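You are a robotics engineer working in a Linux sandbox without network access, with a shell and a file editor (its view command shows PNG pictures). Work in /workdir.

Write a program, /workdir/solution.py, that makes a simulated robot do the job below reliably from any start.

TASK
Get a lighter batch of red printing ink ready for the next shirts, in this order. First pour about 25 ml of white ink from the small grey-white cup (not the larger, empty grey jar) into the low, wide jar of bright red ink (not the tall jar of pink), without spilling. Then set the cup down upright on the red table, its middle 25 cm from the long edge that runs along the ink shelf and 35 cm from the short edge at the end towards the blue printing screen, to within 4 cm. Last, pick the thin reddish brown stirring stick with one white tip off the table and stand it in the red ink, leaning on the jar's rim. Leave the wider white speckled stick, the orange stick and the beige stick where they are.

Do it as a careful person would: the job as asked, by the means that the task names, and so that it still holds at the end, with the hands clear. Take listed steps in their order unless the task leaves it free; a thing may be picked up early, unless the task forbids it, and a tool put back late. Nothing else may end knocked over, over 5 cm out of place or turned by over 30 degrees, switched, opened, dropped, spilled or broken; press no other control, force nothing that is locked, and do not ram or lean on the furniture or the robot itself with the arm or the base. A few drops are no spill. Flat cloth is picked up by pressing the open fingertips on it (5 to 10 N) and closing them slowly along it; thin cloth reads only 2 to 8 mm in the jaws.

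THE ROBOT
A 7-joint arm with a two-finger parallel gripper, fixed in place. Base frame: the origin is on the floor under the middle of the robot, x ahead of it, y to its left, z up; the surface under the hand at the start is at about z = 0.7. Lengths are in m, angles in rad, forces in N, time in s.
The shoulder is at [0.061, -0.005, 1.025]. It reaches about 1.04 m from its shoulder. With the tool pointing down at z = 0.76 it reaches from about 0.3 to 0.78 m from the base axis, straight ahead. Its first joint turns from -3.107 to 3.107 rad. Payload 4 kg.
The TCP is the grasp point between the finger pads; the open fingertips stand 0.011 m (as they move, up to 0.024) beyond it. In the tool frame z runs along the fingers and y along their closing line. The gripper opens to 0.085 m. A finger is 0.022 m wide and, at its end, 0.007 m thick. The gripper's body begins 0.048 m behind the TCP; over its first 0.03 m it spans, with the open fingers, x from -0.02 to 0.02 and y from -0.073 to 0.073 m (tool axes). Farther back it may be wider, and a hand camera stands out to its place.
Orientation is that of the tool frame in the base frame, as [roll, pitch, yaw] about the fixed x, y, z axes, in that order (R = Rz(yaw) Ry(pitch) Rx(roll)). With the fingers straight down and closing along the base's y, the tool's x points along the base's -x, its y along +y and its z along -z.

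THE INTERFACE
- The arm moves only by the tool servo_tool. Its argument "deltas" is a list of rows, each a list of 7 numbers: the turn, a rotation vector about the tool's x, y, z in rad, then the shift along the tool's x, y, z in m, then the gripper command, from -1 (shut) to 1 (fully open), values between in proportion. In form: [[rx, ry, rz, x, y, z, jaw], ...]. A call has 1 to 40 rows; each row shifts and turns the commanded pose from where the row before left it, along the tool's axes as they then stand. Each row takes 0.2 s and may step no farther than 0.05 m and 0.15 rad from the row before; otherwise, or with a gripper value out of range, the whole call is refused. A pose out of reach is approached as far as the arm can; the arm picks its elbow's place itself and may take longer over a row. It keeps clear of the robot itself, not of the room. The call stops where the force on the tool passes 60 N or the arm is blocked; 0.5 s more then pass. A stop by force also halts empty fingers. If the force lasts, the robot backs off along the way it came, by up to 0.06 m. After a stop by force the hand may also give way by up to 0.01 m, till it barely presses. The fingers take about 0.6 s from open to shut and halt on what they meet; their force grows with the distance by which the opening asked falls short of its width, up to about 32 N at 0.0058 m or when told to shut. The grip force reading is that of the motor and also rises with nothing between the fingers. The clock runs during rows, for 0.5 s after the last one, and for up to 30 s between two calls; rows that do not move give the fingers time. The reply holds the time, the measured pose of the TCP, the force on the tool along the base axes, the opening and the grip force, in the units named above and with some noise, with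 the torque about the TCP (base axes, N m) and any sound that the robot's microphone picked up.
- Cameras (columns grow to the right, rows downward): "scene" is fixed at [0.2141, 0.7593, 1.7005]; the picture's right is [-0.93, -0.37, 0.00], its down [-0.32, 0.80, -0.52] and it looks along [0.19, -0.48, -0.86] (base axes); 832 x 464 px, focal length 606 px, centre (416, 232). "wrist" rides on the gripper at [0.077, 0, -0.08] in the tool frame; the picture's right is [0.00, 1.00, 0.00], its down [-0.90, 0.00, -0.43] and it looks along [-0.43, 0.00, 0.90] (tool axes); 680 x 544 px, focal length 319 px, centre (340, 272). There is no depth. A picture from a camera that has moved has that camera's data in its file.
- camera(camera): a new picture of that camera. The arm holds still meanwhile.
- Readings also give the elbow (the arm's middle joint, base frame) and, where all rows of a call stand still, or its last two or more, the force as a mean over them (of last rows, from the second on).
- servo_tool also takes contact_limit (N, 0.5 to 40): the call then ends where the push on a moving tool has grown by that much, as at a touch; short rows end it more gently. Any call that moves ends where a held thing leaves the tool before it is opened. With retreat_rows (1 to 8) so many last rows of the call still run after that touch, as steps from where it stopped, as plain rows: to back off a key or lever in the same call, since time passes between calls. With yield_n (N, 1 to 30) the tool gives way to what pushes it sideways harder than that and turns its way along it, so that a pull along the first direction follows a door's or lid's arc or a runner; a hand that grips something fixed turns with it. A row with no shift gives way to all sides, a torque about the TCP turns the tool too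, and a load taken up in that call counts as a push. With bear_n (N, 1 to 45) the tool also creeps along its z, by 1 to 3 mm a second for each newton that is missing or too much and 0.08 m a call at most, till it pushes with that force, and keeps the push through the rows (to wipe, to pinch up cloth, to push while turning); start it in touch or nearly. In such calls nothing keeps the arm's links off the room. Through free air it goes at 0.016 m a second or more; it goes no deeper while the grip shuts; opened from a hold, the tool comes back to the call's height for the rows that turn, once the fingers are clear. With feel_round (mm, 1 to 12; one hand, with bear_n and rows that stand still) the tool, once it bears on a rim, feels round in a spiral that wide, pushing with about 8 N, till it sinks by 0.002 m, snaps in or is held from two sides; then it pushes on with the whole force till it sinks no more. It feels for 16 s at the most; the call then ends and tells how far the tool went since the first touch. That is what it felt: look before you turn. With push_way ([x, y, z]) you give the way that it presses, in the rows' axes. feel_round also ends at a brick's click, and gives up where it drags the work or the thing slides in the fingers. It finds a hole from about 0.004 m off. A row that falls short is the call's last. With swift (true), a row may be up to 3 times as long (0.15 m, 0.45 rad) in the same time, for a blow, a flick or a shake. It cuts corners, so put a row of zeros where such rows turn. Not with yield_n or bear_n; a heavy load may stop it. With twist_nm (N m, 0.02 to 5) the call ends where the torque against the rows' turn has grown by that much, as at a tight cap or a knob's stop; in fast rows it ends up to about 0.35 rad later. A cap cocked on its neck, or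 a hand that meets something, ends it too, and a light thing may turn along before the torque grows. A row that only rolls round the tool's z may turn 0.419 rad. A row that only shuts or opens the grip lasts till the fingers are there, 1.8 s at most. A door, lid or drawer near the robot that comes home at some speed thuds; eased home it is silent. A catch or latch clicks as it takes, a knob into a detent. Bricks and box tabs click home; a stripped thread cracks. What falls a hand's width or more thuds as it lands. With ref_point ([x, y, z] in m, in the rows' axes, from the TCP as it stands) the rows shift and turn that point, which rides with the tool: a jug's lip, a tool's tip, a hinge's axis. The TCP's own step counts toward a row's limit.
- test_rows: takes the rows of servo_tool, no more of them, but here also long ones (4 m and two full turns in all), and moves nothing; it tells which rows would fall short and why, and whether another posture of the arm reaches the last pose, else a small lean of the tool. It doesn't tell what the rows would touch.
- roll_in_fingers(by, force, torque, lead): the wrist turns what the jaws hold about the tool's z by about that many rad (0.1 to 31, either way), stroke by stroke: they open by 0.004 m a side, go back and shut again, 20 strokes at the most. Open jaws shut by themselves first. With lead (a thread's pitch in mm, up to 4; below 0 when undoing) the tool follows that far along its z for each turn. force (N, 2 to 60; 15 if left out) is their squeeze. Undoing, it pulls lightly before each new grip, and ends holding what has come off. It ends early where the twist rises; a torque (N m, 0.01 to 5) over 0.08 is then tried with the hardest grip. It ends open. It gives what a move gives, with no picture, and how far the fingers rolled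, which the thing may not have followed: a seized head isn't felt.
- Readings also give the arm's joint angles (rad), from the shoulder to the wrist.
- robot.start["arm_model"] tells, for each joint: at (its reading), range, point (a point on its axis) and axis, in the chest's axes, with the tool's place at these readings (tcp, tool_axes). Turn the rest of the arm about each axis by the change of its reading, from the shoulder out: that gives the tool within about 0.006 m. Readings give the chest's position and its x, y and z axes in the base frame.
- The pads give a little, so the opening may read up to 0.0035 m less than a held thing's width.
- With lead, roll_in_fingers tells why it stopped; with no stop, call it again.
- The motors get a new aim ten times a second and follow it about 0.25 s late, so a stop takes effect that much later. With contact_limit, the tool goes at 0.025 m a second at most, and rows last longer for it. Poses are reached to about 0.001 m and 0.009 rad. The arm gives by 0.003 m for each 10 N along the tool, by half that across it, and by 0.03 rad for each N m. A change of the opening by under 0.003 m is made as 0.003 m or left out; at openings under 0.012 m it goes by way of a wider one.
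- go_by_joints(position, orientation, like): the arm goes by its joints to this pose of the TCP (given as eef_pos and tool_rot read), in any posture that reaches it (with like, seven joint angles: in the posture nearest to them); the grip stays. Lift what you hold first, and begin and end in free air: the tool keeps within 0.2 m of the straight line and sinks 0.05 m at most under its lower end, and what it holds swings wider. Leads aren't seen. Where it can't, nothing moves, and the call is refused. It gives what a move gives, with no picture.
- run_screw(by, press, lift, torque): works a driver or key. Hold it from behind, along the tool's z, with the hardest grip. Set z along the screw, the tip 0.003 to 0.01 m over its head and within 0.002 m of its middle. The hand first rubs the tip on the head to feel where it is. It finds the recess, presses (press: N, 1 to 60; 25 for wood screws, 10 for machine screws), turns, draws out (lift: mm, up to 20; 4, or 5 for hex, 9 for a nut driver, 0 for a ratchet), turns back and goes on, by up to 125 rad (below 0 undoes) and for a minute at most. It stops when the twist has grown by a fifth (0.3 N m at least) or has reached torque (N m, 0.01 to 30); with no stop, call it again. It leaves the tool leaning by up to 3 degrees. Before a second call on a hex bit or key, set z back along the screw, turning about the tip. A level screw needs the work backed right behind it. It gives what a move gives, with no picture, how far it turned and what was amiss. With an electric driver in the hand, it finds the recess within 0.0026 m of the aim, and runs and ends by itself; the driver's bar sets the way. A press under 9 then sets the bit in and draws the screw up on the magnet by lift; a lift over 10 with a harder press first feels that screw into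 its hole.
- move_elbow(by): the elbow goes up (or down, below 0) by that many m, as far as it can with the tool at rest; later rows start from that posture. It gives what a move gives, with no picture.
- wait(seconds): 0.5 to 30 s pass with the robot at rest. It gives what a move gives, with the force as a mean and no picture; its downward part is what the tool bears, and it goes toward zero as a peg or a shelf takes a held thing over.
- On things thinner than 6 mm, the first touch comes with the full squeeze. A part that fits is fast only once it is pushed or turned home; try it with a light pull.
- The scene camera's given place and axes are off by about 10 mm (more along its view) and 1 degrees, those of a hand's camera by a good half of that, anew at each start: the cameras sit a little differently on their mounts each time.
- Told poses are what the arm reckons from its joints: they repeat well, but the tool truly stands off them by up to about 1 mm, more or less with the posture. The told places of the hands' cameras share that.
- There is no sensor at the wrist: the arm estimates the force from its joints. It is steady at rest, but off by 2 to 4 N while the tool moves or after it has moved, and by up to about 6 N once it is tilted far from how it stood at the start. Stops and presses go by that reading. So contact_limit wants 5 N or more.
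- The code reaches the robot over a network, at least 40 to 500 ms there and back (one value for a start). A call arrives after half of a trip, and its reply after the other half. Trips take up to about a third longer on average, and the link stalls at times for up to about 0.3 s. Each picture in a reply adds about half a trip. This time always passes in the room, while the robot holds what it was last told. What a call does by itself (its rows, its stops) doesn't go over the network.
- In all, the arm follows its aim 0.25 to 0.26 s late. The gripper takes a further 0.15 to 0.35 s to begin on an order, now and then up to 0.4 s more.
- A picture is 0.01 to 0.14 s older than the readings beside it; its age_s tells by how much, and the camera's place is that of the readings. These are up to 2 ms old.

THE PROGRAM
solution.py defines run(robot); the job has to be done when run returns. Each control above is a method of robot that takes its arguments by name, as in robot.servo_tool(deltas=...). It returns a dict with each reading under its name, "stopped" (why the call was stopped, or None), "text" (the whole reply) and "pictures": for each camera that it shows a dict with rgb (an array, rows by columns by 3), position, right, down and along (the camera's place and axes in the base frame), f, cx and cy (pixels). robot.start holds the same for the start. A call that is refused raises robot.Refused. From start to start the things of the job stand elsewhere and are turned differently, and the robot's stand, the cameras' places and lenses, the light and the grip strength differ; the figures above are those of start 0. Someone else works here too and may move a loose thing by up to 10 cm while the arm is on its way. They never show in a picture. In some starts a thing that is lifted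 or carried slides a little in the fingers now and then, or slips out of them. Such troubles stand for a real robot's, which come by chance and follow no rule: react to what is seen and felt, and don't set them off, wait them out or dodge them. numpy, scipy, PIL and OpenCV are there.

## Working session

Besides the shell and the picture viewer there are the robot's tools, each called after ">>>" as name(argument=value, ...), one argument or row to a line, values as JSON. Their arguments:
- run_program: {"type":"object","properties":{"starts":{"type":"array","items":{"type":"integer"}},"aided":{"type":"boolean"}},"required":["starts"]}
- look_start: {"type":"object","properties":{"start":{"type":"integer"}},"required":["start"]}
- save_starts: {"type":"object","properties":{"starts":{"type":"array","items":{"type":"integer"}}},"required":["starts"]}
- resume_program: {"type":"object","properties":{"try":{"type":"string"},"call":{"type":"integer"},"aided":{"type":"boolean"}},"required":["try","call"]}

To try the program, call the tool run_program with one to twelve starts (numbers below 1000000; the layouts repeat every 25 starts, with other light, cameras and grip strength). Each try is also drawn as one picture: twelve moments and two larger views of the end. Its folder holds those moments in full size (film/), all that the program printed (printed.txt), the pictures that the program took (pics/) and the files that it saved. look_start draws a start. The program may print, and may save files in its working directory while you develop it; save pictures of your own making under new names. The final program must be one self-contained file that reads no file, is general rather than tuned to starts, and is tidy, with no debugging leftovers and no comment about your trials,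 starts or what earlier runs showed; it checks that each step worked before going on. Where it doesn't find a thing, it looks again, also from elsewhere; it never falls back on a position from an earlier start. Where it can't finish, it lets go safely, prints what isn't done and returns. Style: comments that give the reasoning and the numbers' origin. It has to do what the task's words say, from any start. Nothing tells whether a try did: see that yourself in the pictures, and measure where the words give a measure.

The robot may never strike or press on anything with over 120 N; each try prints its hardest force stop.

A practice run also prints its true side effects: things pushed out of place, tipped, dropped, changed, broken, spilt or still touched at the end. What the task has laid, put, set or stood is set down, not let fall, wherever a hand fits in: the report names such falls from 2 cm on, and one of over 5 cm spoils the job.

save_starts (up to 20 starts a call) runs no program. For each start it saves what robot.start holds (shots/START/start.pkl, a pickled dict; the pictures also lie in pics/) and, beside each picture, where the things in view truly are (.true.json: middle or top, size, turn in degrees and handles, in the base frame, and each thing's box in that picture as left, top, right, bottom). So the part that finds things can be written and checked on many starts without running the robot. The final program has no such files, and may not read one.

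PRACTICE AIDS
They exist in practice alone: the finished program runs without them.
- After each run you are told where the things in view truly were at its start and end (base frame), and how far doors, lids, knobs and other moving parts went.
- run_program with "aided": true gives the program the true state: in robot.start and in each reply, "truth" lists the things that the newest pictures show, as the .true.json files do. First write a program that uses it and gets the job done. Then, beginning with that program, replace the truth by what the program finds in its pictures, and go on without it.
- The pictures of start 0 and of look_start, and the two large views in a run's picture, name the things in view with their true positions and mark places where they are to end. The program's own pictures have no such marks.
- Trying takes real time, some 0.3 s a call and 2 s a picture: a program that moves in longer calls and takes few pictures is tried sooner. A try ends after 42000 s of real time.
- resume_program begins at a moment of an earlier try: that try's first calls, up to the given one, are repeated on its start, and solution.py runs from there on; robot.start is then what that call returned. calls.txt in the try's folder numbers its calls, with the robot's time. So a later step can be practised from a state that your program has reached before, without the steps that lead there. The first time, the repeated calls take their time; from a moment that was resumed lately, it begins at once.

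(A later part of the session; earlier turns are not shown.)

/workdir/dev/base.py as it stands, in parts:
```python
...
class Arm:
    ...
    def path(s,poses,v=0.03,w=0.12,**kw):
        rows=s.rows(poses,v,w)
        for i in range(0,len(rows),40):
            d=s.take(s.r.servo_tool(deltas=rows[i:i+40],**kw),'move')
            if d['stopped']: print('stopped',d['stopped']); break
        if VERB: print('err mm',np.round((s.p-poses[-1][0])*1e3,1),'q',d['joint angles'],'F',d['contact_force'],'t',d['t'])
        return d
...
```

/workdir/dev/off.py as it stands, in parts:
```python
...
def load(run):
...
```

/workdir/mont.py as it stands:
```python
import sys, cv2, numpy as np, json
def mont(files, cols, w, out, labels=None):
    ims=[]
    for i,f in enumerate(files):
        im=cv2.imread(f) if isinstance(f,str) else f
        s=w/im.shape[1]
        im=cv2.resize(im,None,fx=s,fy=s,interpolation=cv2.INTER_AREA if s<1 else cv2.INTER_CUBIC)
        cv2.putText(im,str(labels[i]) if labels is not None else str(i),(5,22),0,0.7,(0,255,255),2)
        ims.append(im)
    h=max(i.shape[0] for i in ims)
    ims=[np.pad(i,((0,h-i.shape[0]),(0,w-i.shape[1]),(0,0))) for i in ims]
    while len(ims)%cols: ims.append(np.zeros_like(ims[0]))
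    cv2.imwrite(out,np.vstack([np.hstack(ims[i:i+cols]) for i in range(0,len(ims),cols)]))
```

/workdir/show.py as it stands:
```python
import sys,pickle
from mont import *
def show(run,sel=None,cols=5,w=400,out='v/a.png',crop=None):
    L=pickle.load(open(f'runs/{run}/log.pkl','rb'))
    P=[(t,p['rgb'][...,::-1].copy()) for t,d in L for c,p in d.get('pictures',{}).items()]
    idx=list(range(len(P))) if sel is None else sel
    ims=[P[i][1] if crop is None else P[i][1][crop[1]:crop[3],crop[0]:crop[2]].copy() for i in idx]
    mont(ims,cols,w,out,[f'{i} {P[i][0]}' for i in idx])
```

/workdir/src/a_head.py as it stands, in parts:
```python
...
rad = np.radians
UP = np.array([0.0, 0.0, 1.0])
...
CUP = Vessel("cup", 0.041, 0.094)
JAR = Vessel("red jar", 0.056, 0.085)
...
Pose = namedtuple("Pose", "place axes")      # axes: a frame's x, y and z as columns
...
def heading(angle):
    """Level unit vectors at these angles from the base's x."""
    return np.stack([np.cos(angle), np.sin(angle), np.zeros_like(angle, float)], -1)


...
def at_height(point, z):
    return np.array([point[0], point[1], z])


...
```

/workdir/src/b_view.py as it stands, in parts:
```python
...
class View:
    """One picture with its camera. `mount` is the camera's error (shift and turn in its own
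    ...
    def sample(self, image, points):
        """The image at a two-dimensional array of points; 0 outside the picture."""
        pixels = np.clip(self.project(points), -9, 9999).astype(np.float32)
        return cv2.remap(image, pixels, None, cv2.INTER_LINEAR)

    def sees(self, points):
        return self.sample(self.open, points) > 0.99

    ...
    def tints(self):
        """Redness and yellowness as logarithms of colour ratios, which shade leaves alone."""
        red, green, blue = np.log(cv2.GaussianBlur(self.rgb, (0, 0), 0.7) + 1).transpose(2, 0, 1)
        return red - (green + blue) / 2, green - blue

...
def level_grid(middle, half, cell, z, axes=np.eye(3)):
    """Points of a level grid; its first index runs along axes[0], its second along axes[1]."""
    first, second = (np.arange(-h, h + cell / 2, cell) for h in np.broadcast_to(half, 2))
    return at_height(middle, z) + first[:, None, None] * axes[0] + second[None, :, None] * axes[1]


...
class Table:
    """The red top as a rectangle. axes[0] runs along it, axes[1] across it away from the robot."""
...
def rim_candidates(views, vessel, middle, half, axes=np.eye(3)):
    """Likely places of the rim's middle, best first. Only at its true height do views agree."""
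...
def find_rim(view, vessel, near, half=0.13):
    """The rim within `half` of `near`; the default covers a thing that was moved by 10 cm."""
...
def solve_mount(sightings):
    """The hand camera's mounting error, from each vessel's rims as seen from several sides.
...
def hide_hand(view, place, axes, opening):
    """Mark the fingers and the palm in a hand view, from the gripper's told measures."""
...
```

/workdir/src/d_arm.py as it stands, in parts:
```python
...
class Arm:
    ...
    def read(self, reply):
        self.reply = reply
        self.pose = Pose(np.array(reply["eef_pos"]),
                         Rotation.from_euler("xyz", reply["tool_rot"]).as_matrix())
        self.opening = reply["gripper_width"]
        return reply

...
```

```bash
cd /workdir && head -30 runs/008_start1/printed.txt; python -c "
from show import *
show('008_start6',None,5,400)
"
```

```text
[21.8] search (0.3s): ('cup', True, [-3.9, 5.3, 0.0])
[21.8] search (0.4s): ('red jar', True, [-6.0, 6.4, 0.0])
[27.2] see (0.0s): ('red jar', 8.2, [1.7, 3.7, 0.0])
[30.3] see (0.0s): ('red jar', 5.6, [-3.7, 5.1, 0.0])
[33.4] see (0.0s): ('red jar', 5.6, [-6.8, 0.5, 0.0])
[38.6] see (0.0s): ('cup', 4.6, [0.7, 4.7, 0.0])
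[41.8] see (0.0s): ('cup', 5.3, [-4.6, 4.7, 0.0])
[45.0] see (0.0s): ('cup', 5.7, [-6.7, -0.6, 0.0])
[45.0] calibrate (0.5s): ('mount', [3.7, 1.1, 9.9], [-0.16, 0.21, 0.01], [-1.6, 0.2, -1.2], [-1.8, -0.2, -1.9])
[45.0] find_spot (0.4s): ('uv', [118.3, 134.9], 'half', [590.5, 307.5])
[45.0] map_room (0.2s): 11
[49.7] see (0.0s): ('cup', 0.3, [-1.3, 0.2, -1.2])
[49.7] choose (0.0s): ('take the cup', [np.float64(107.0)], 'az', 54, 'room', 18.6, 'stretch', 0.0)
[53.5] see (0.0s): ('cup', 0.8, [-1.2, 1.0, -1.2])
[59.2] see (0.0s): ('cup', 0.6, [-1.1, 1.6, -1.2])
[64.4] check_cup (0.8s): ('hold', [-0.3, -1.8, -16.8], 'ink', [1.2, -0.5, -56.1], 'w', 0.08, 20.4, ([-2.0, 0.5, -1.3], 0))
[66.5] check_cup (0.8s): ('hold', [-0.5, -1.5, -17.0], 'ink', [1.3, -0.5, -55.9], 'w', 0.08, 20.2, ([-1.2, 0.8, -1.7], 0))
[69.8] stop in reach_jar/take_cup/close_on_cup/carry: stopped in row 9: the held thing left the tool; the commanded pose is now the measured one [0.3408, 0.5162, 0.8756]
[80.4] see (0.0s): ('cup', 6.6, [-1.9, 0.2, 0.0])
[80.4] choose (0.0s): ('take the cup', [np.float64(117.0)], 'az', 54, 'room', 18.8, 'stretch', 0.0)
[84.9] see (0.0s): ('cup', 0.4, [-1.8, 0.6, 0.0])
[90.3] see (0.0s): ('cup', 0.2, [-1.6, 0.5, 0.0])
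[95.7] check_cup (0.8s): ('hold', [-1.0, -1.8, -15.5], 'ink', [1.4, -0.7, -56.4], 'w', 0.0796, 16.1, ([-1.7, 0.4, -0.8], 0))
[97.9] check_cup (0.8s): ('hold', [-1.2, -1.3, -15.1], 'ink', [1.5, -0.7, -56.1], 'w', 0.0796, 16.7, ([-1.8, 0.4, -0.6], 0))
[102.3] check_cup (0.8s): ('hold', [-1.0, -1.7, -15.3], 'ink', [1.3, -0.5, -56.2], 'w', 0.0796, 16.7, ([-2.2, 0.6, -0.7], 0))
[102.3] choose (0.0s): ('pour', [np.float64(93.0), np.float64(20.0)], 'az', 38, 'room', 18.2, 'stretch', 0.0)
[107.8] check_cup (0.8s): ('hold', [-1.0, -1.5, -14.8], 'ink', [0.2, 0.3, -56.0], 'w', 0.0796, 16.5, ([-1.2, 1.3, -1.6], 0))
[107.8] see (0.0s): ('red jar', 1.5, [-1.2, 1.1, -1.9])
[107.8] choose (0.1s): ('set the cup down', [[-10.0, -17.3, 0.0], np.float64(-0.0)], 'az', 30, 'room', 0.5, 'stretch', 0.0)
[118.0] check_cup (0.8s): ('hold', [0.3, 0.5, -14.7], 'ink', [0.3, -0.9, -53.0], 'w', 0.0796, 17.1, ([0.3, 0.5, -1.6], 0))
```

View /workdir/v/a.png

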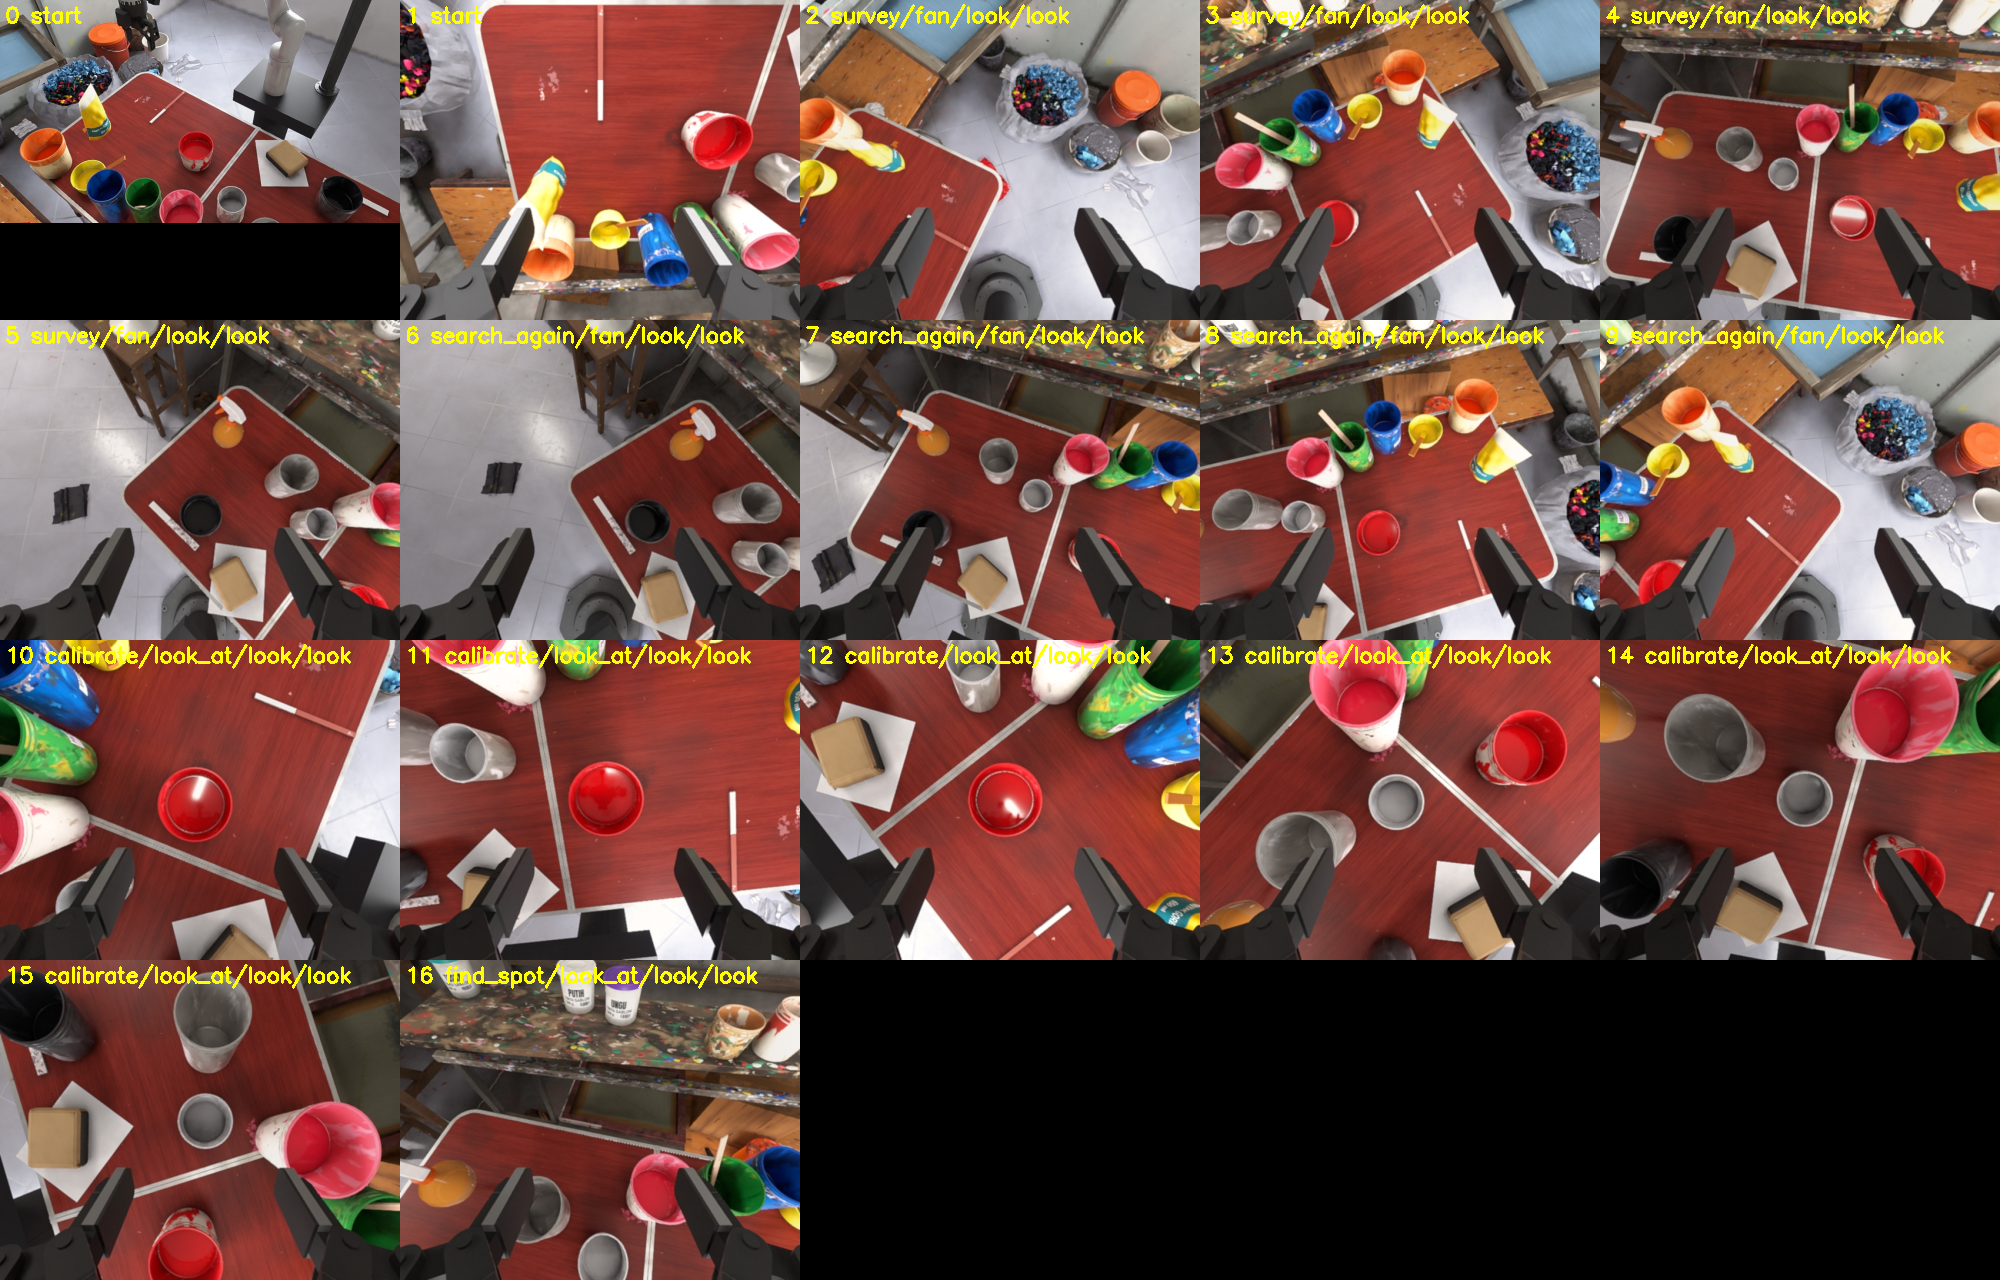

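```bash
cd /workdir && python - <<'E'
import pickle,numpy as np
L=pickle.load(open('runs/008_start1/log.pkl','rb'))
n=0
for t,d in L:
    if d.get('pictures'):
        tr=[(x['centre'],x['yaw'],x.get('tilt')) for x in d['truth'] if (x['name']=='stirring stick' and x['size'][2]==0.215)]
        print(n,'   PIC',t,tr if 'stick' in t else ''); n+=len(d['pictures'])
    elif 'stick' in t or 60<d['t']<76: print(t[-40:],d['t'],d['eef_pos'],d['gripper_width'],d['gripper_force'],d['contact_force'],(d['stopped'] or '')[:40])
E
python -c "
from show import *
import pickle
L=pickle.load(open('runs/008_start1/log.pkl','rb')); n=sum(len(d.get('pictures',{})) for t,d in L)
show('008_start1',list(range(n-8,n)),4,480)
"
```

```text
0    PIC start 
2    PIC survey/fan/look/look 
3    PIC survey/fan/look/look 
4    PIC survey/fan/look/look 
5    PIC survey/fan/look/look 
6    PIC calibrate/look_at/look/look 
7    PIC calibrate/look_at/look/look 
8    PIC calibrate/look_at/look/look 
9    PIC calibrate/look_at/look/look 
10    PIC calibrate/look_at/look/look 
11    PIC calibrate/look_at/look/look 
12    PIC locate/look_at/look/look 
13    PIC take_cup/still_there/look/look 
14    PIC take_cup/still_there/look/look 
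pour/reach_jar/take_cup/feel 62.0 [0.3413, 0.5168, 0.7756] 0.0852 0.1 [1.1, 1.0, -1.0] 
reach_jar/take_cup/close_on_cup/grip 63.1 [0.3414, 0.5167, 0.7759] 0.08 20.5 [-0.5, 0.9, 1.0] 
take_cup/close_on_cup/grip/wait 64.4 [0.3418, 0.5168, 0.7759] 0.08 20.4 [0.3, 1.1, 0.4] 
15    PIC take_cup/close_on_cup/check_cup/look 
reach_jar/take_cup/close_on_cup/carry 66.5 [0.3414, 0.5167, 0.7953] 0.08 20.2 [0.0, 1.0, -1.0] 
16    PIC take_cup/close_on_cup/check_cup/look 
reach_jar/take_cup/close_on_cup/carry 69.8 [0.3408, 0.5162, 0.8756] 0.076 0.1 [0.2, 0.4, 0.7] stopped in row 9: the held thing left th
take_cup/close_on_cup/carry/wait 71.5 [0.3409, 0.5162, 0.8755] 0.076 0.0 [-1.1, 1.7, 1.3] 
reach_jar/take_cup/let_go_of_cup/grip 73.0 [0.3409, 0.5162, 0.8756] 0.0852 0.2 [-1.2, 1.6, 1.4] 
take_cup/let_go_of_cup/grip/wait 74.2 [0.3409, 0.5162, 0.8755] 0.0852 0.0 [-1.1, 1.6, 1.4] 
17    PIC locate/look_at/look/look 
18    PIC take_cup/still_there/look/look 
19    PIC take_cup/still_there/look/look 
20    PIC take_cup/close_on_cup/check_cup/look 
21    PIC take_cup/close_on_cup/check_cup/look 
22    PIC take_cup/close_on_cup/check_cup/look 
23    PIC pour/reach_jar/check_cup/look 
24    PIC pour/reach_jar/look/look 
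25    PIC _run_code/set_cup_down/check_cup/look 
26    PIC set_cup_down/lower_cup/check_cup/look 
27    PIC locate/look_at/look/look 
stand_stick/locate/look_at/move 138.9 [0.3726, 0.348, 0.9707] 0.0852 0.1 [0.9, 0.4, 1.0] 
28    PIC locate/look_at/look/look 
stand_stick/take_stick/travel/move 143.7 [0.4687, 0.1029, 0.8448] 0.0852 0.1 [1.3, 1.8, 0.6] 
29    PIC stand_stick/take_stick/look/look [([0.476, 0.108, 0.702], -45.0, 90)]
stand_stick/take_stick/pinch_stick/grip 145.8 [0.4685, 0.1036, 0.8452] 0.03 0.0 [0.6, -0.9, -0.4] 
take_stick/pinch_stick/grip/wait 147.0 [0.4685, 0.1036, 0.8452] 0.03 0.1 [0.6, -0.9, -0.3] 
take_stick/pinch_stick/travel/move 148.9 [0.437, 0.0694, 0.8395] 0.03 0.1 [0.1, 0.5, 0.2] 
stand_stick/take_stick/pinch_stick/move 151.1 [0.4372, 0.0694, 0.7402] 0.03 0.0 [-0.3, 0.7, 0.9] 
stand_stick/take_stick/pinch_stick/feel 153.7 [0.4376, 0.069, 0.7237] 0.03 0.3 [-0.2, 1.0, 1.0] stopped in row 9: the force on the tool 
stand_stick/take_stick/pinch_stick/move 154.6 [0.4379, 0.0692, 0.7281] 0.03 0.1 [0.5, 0.5, 0.0] 
stand_stick/take_stick/pinch_stick/grip 156.0 [0.4379, 0.0691, 0.7281] 0.0 32.3 [1.1, 1.0, 0.6] 
take_stick/pinch_stick/grip/wait 157.2 [0.4379, 0.0691, 0.728] 0.0 31.7 [1.2, 0.8, 0.4] 
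30    PIC stand_stick/take_stick/pinch_stick/look [([0.504, 0.058, 0.702], -46.0, 90)]
stand_stick/take_stick/pinch_stick/carry 160.3 [0.4372, 0.0695, 0.8276] 0.0 31.7 [1.7, 0.3, -0.1] 
stand_stick/take_stick/pinch_stick/grip 162.1 [0.4371, 0.0696, 0.8273] 0.0852 0.0 [1.6, 0.2, -0.1] 
take_stick/pinch_stick/grip/wait 163.4 [0.4371, 0.0696, 0.8273] 0.0852 0.1 [1.7, 0.4, -0.2] 
stand_stick/take_stick/travel/move 165.3 [0.4691, 0.1013, 0.8448] 0.0852 0.1 [-0.7, 0.0, 0.3] 
31    PIC stand_stick/take_stick/look/look [([0.504, 0.058, 0.702], -46.0, 90)]
stand_stick/take_stick/travel/move 167.2 [0.497, 0.0522, 0.8452] 0.0848 0.0 [-0.6, 1.6, 1.2] 
32    PIC stand_stick/take_stick/look/look [([0.504, 0.058, 0.702], -46.0, 90)]
stand_stick/take_stick/pinch_stick/grip 169.3 [0.4972, 0.0521, 0.8453] 0.0304 0.0 [-0.6, 1.6, 1.2] 
take_stick/pinch_stick/grip/wait 170.5 [0.4972, 0.0521, 0.8453] 0.0304 0.0 [-0.7, 1.7, 1.2] 
take_stick/pinch_stick/travel/move 172.4 [0.4647, 0.0205, 0.8391] 0.0304 0.1 [0.6, 1.6, -0.5] 
stand_stick/take_stick/pinch_stick/move 174.5 [0.464, 0.0199, 0.7394] 0.0304 0.1 [0.2, 0.8, 2.0] 
stand_stick/take_stick/pinch_stick/feel 176.9 [0.4643, 0.0205, 0.7238] 0.0304 0.0 [0.0, 2.3, 1.7] stopped in row 8: the force on the tool 
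stand_stick/take_stick/pinch_stick/move 177.9 [0.4643, 0.0205, 0.7281] 0.0304 0.0 [0.6, 1.3, -0.2] 
stand_stick/take_stick/pinch_stick/grip 179.4 [0.4644, 0.0205, 0.728] 0.0 31.9 [1.8, 1.6, -0.3] 
take_stick/pinch_stick/grip/wait 180.7 [0.4644, 0.0205, 0.728] 0.0 31.8 [1.7, 1.4, -0.4] 
33    PIC stand_stick/take_stick/pinch_stick/look [([0.504, 0.058, 0.702], -47.0, 90)]
stand_stick/take_stick/pinch_stick/carry 182.1 [0.4643, 0.0207, 0.7483] 0.0 31.2 [0.1, 0.4, 0.2] stopped in row 3: the held thing left th
take_stick/pinch_stick/carry/wait 183.8 [0.4644, 0.0206, 0.7483] 0.0 30.8 [0.0, 0.6, 0.2] 
```

View /workdir/v/a.png

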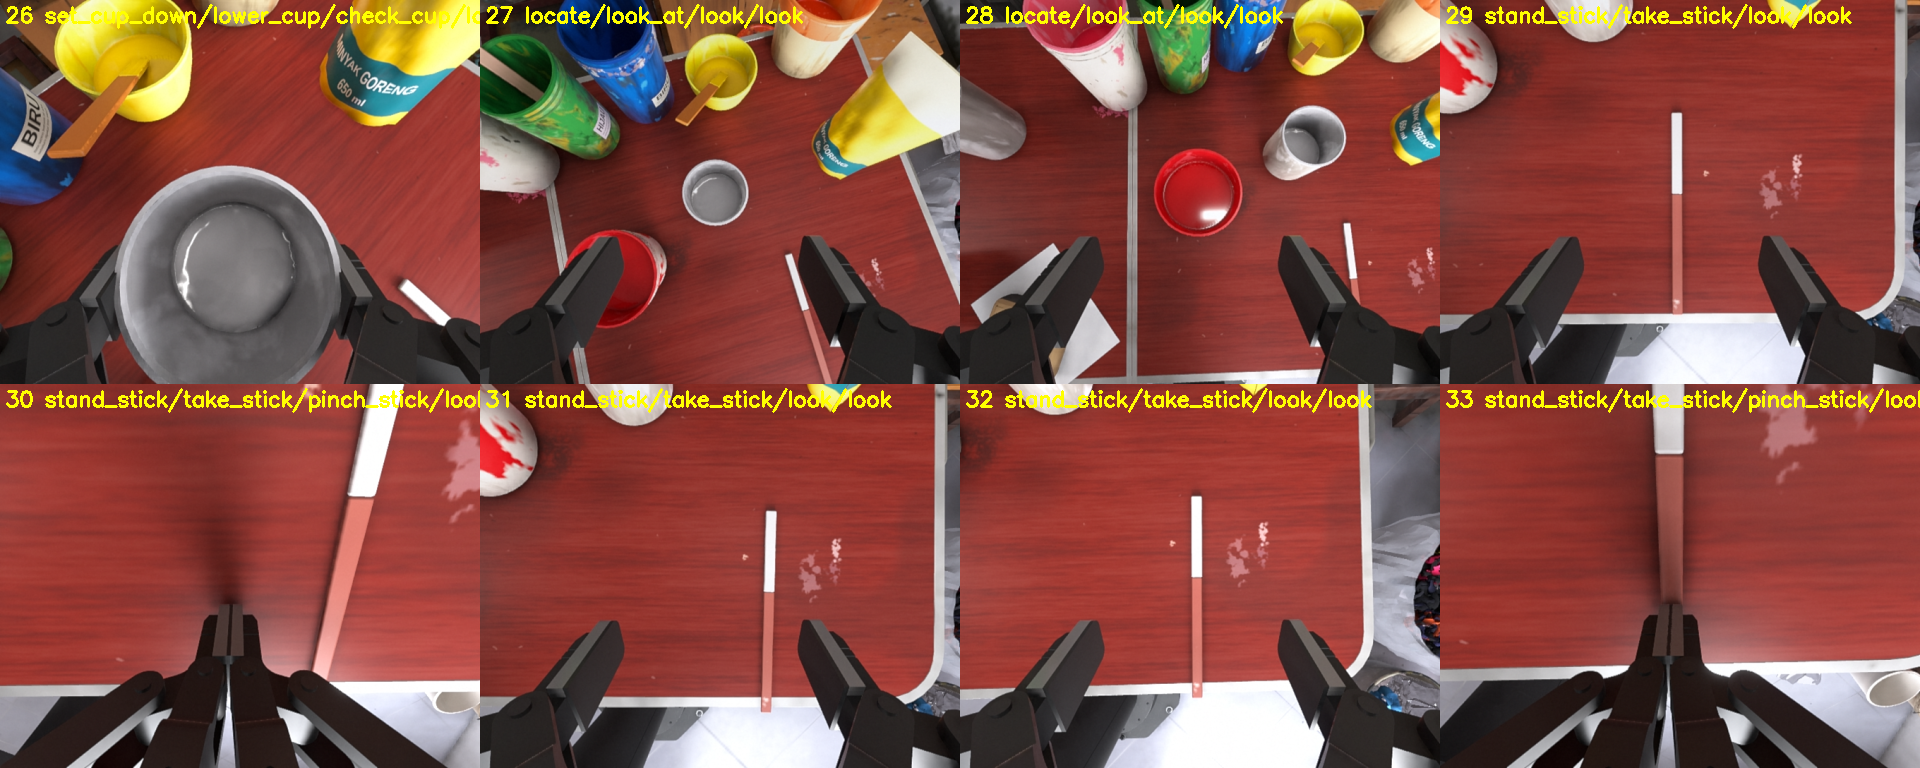

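```bash
cd /workdir && cat > dev/off.py <<'E'
import pickle,sys,time,glob,os
exec(''.join(open(f).read() for f in sorted(glob.glob('/workdir/src/*.py'))),globals())
def load(run):
    L=pickle.load(open(f'/workdir/runs/{run}/log.pkl','rb')); m=np.zeros(6); V=[]; S=[]; last=None
    for t,d in L:
        if 'eef_pos' in d: last=d
        for c,p in d.get('pictures',{}).items():
            v=View(p,m if c=='wrist' else np.zeros(6)); v.tag=t; v.read=last; v.truth=d.get('truth')
            if c=='wrist':
                R=Rotation.from_euler('xyz',last['tool_rot']).as_matrix(); p0=np.array(last['eef_pos']); v.tool=Pose(p0,R)
                hide_hand(v,p0,R,last['gripper_width'])
                V.append(v)
            else: S.append(v)
    return V,S,m
def first_truth(V,S):
    T={}
    for v in S+V:
        for t in v.truth or []: T.setdefault((t['name'],tuple(t['size'])),t)
    D={k[0]:t for k,t in T.items() if k[0]!='stirring stick' or k[1][2]==0.215}
    tb=D['folding table']; y=rad(tb['yaw']); O=np.array(tb['top']); A=np.array([heading(y),heading(y+np.pi/2),UP])
    return T,D,O,A
def calib(V,D,m):
    sight={ves:[r for r in [find_rim(v,ves,at_height(D[n]['centre'],0.7+ves.height),0.03) for v in V if 'fan' in v.tag or 'calib' in v.tag] if r] for ves,n in ((CUP,'white mixing cup'),(JAR,'red ink jar'))}
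    m[:],c,ms=solve_mount(sight); return c
E
cat > t11.py <<'E'
import sys; sys.path.insert(0,'dev')
from off import *
V,S,m=load('008_start6'); T,D,O,A=first_truth(V,S)
for k,t in T.items():
    if 'centre' in t: print(k,np.round(A@(t['centre']-O),3),t.get('yaw'),t.get('tilt'),t.get('foot_top_z'))
tb=Table(V[1:5])
print(rim_candidates(V[1:5],JAR,tb.middle,tb.half,tb.axes))
for v in V[:9]: print(v.tag,[(round(float(s),2),np.round(p-D['red ink jar']['centre'],3)[:2]) for s,p in rim_candidates([v],JAR,tb.middle,tb.half,tb.axes)])
E
python t11.py
```

```text
Traceback (most recent call last):
  File "/workdir/t11.py", line 3, in <module>
    V,S,m=load('008_start6'); T,D,O,A=first_truth(V,S)
                                      ~~~~~~~~~~~^^^^^
  File "/workdir/dev/off.py", line 18, in first_truth
    for t in v.truth or []: T.setdefault((t['name'],tuple(t['size'])),t)
                                                          ~^^^^^^^^
KeyError: 'size'
```

```bash
cd /workdir && sed -i "s/tuple(t\['size'\])/tuple(t.get('size',(0,0,0)))/" dev/off.py && python t11.py
```

```text
('white mixing cup', (0.08, 0.08, 0.094)) [-0.232  0.122  0.047] -8.0 0 [0.7, 0.794]
('red ink jar', (0.112, 0.112, 0.085)) [-0.033  0.028  0.043] 147.0 0 [0.7, 0.785]
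('stirring stick', (0.011, 0.004, 0.215)) [ 0.21  -0.108  0.002] -90.0 90 [0.7, 0.704]
('oil pouch', (0.076, 0.1, 0.205)) [0.333 0.142 0.102] -90.0 0 [0.7, 0.905]
('stirring stick', (0.017, 0.004, 0.19)) [0.156 0.27  0.057] -131.0 58 [0.704, 0.809]
('stirring stick', (0.014, 0.004, 0.235)) [-0.057  0.288  0.111] 134.0 25 [0.704, 0.919]
('pink jar', (0.11, 0.11, 0.155)) [-0.156  0.25   0.078] -90.0 0 [0.7, 0.855]
('green jar', (0.09, 0.09, 0.16)) [-0.047  0.277  0.08 ] -90.0 0 [0.7, 0.86]
('paper sheet', (0, 0, 0)) [-0.272 -0.135  0.   ] None None None
('sponge', (0, 0, 0)) [-0.285 -0.148  0.018] None None None
('blue jar', (0.098, 0.098, 0.155)) [0.055 0.318 0.078] -90.0 0 [0.7, 0.855]
('empty grey jar', (0.1, 0.1, 0.131)) [-0.365  0.173  0.066] -90.0 0 [0.7, 0.831]
('yellow mixing cup', (0.108, 0.108, 0.058)) [0.184 0.303 0.029] -90.0 0 [0.7, 0.758]
('open mixing tub', (0.11, 0.11, 0.095)) [-0.475 -0.08   0.048] -90.0 0 [0.7, 0.795]
('spray bottle', (0.1, 0.1, 0.114)) [-0.6    0.18   0.057] -90.0 0 [0.7, 0.814]
('flat stick', (0.02, 0.004, 0.2)) [-0.518 -0.156  0.002] 1.0 90 [0.7, 0.704]
('spray head', (0.097, 0.033, 0.16)) [-0.61   0.18   0.088] -90.0 0 [0.708, 0.868]
[(np.float32(0.34560665), array([ 0.47381269, -0.09299243,  0.785     ])), (np.float32(0.2891332), array([0.76379331, 0.01796361, 0.785     ])), (np.float32(0.25968587), array([0.7082556 , 0.04493698, 0.785     ]))]
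start [(0.7, array([0.006, 0.005]))]
survey/fan/look/look []
survey/fan/look/look [(0.4, array([0.257, 0.163])), (0.28, array([-0.016, -0.026]))]
survey/fan/look/look [(0.43, array([0.24 , 0.109])), (0.17, array([-0.01 , -0.004]))]
survey/fan/look/look [(0.6, array([0.272, 0.077]))]
search_again/fan/look/look []
search_again/fan/look/look [(0.4, array([0.25 , 0.101]))]
search_again/fan/look/look [(0.71, array([-0.01 , -0.002])), (0.43, array([0.239, 0.157]))]
search_again/fan/look/look []
```

```bash
cd /workdir && cat > t12.py <<'E'
import sys; sys.path.insert(0,'dev')
from off import *
from mont import mont
ims=[]
for run in ['007_start1','007_start3','007_start4','007_start8','007_start9','008_start6']:
    V,S,m=load(run); T,D,O,A=first_truth(V,S)
    for name,c in (('jar',at_height(D['red ink jar']['centre'],0.785)),('pink',O+np.array([-0.156,0.25,0.155])@A)):
        out=[]
        for v in V[1:9]:
            g=level_grid(c,0.055,0.001,c[2]); ins=np.linalg.norm(g-c,axis=-1)<0.05
            if v.sees(g)[ins].mean()<0.95: continue
            r=v.sample(v.tints()[0],g)[ins]; out.append(np.round(np.percentile(r,[10,30,50,90]),1).tolist())
        print(run,name,[[round(x,1) for x in o] for o in out])
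    for v in (V[2],V[6]): ims.append(cv2.applyColorMap(np.clip(v.tints()[0]*80,0,255).astype(np.uint8),cv2.COLORMAP_JET))
mont(ims,4,480,'v/a.png')
E
python t12.py
```

```text
007_start1 jar [[1.5, 1.9, 2.0, 3.1], [1.7, 1.7, 1.8, 2.2], [1.5, 1.6, 1.7, 3.0], [0.6, 1.3, 1.4, 3.1], [0.5, 1.3, 1.7, 2.8]]
007_start1 pink [[0.6, 1.0, 1.2, 1.9], [0.7, 0.9, 1.1, 1.9], [0.7, 1.0, 1.3, 1.9], [0.8, 1.0, 1.2, 1.9]]
007_start3 jar [[1.7, 1.8, 1.9, 3.2], [1.3, 1.5, 1.6, 2.8], [1.6, 1.8, 2.0, 3.4], [1.4, 1.6, 1.8, 3.3], [0.5, 1.3, 1.8, 3.0]]
007_start3 pink [[0.7, 1.0, 1.2, 1.9], [0.7, 1.0, 1.2, 1.9]]
007_start4 jar [[1.6, 1.8, 2.1, 3.0], [1.7, 1.9, 2.0, 3.0], [1.7, 1.7, 2.2, 3.1], [0.2, 1.1, 1.6, 3.1], [1.5, 1.5, 2.3, 3.3], [0.5, 1.4, 1.8, 2.9]]
007_start4 pink [[0.7, 1.1, 1.3, 1.9], [0.8, 1.1, 1.3, 2.0], [0.7, 1.0, 1.2, 1.9]]
007_start8 jar [[1.7, 2.1, 2.2, 3.3], [1.8, 1.9, 2.0, 2.5], [1.6, 1.7, 1.8, 2.8], [1.8, 1.9, 2.1, 3.3], [1.8, 1.9, 2.1, 3.3], [0.5, 1.4, 1.8, 2.8]]
007_start8 pink [[0.7, 0.9, 1.1, 1.9], [0.7, 1.0, 1.2, 1.9], [0.7, 1.0, 1.2, 1.9]]
007_start9 jar [[1.4, 1.9, 2.0, 3.2], [1.7, 1.8, 1.8, 2.6], [1.5, 1.7, 1.8, 3.1], [0.2, 1.0, 1.2, 2.9], [0.2, 1.0, 1.2, 3.0], [0.4, 1.3, 1.7, 2.8]]
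007_start9 pink [[0.6, 0.8, 1.0, 1.9], [0.5, 0.7, 0.9, 1.7], [0.5, 0.9, 1.2, 1.8], [0.6, 1.0, 1.3, 1.6], [0.5, 0.8, 1.1, 1.8]]
008_start6 jar [[1.2, 1.6, 1.7, 2.0]]
008_start6 pink [[0.6, 0.8, 1.0, 1.8], [0.6, 0.9, 1.2, 1.9], [0.6, 1.0, 1.2, 1.9], [0.6, 0.8, 1.1, 1.8]]
```

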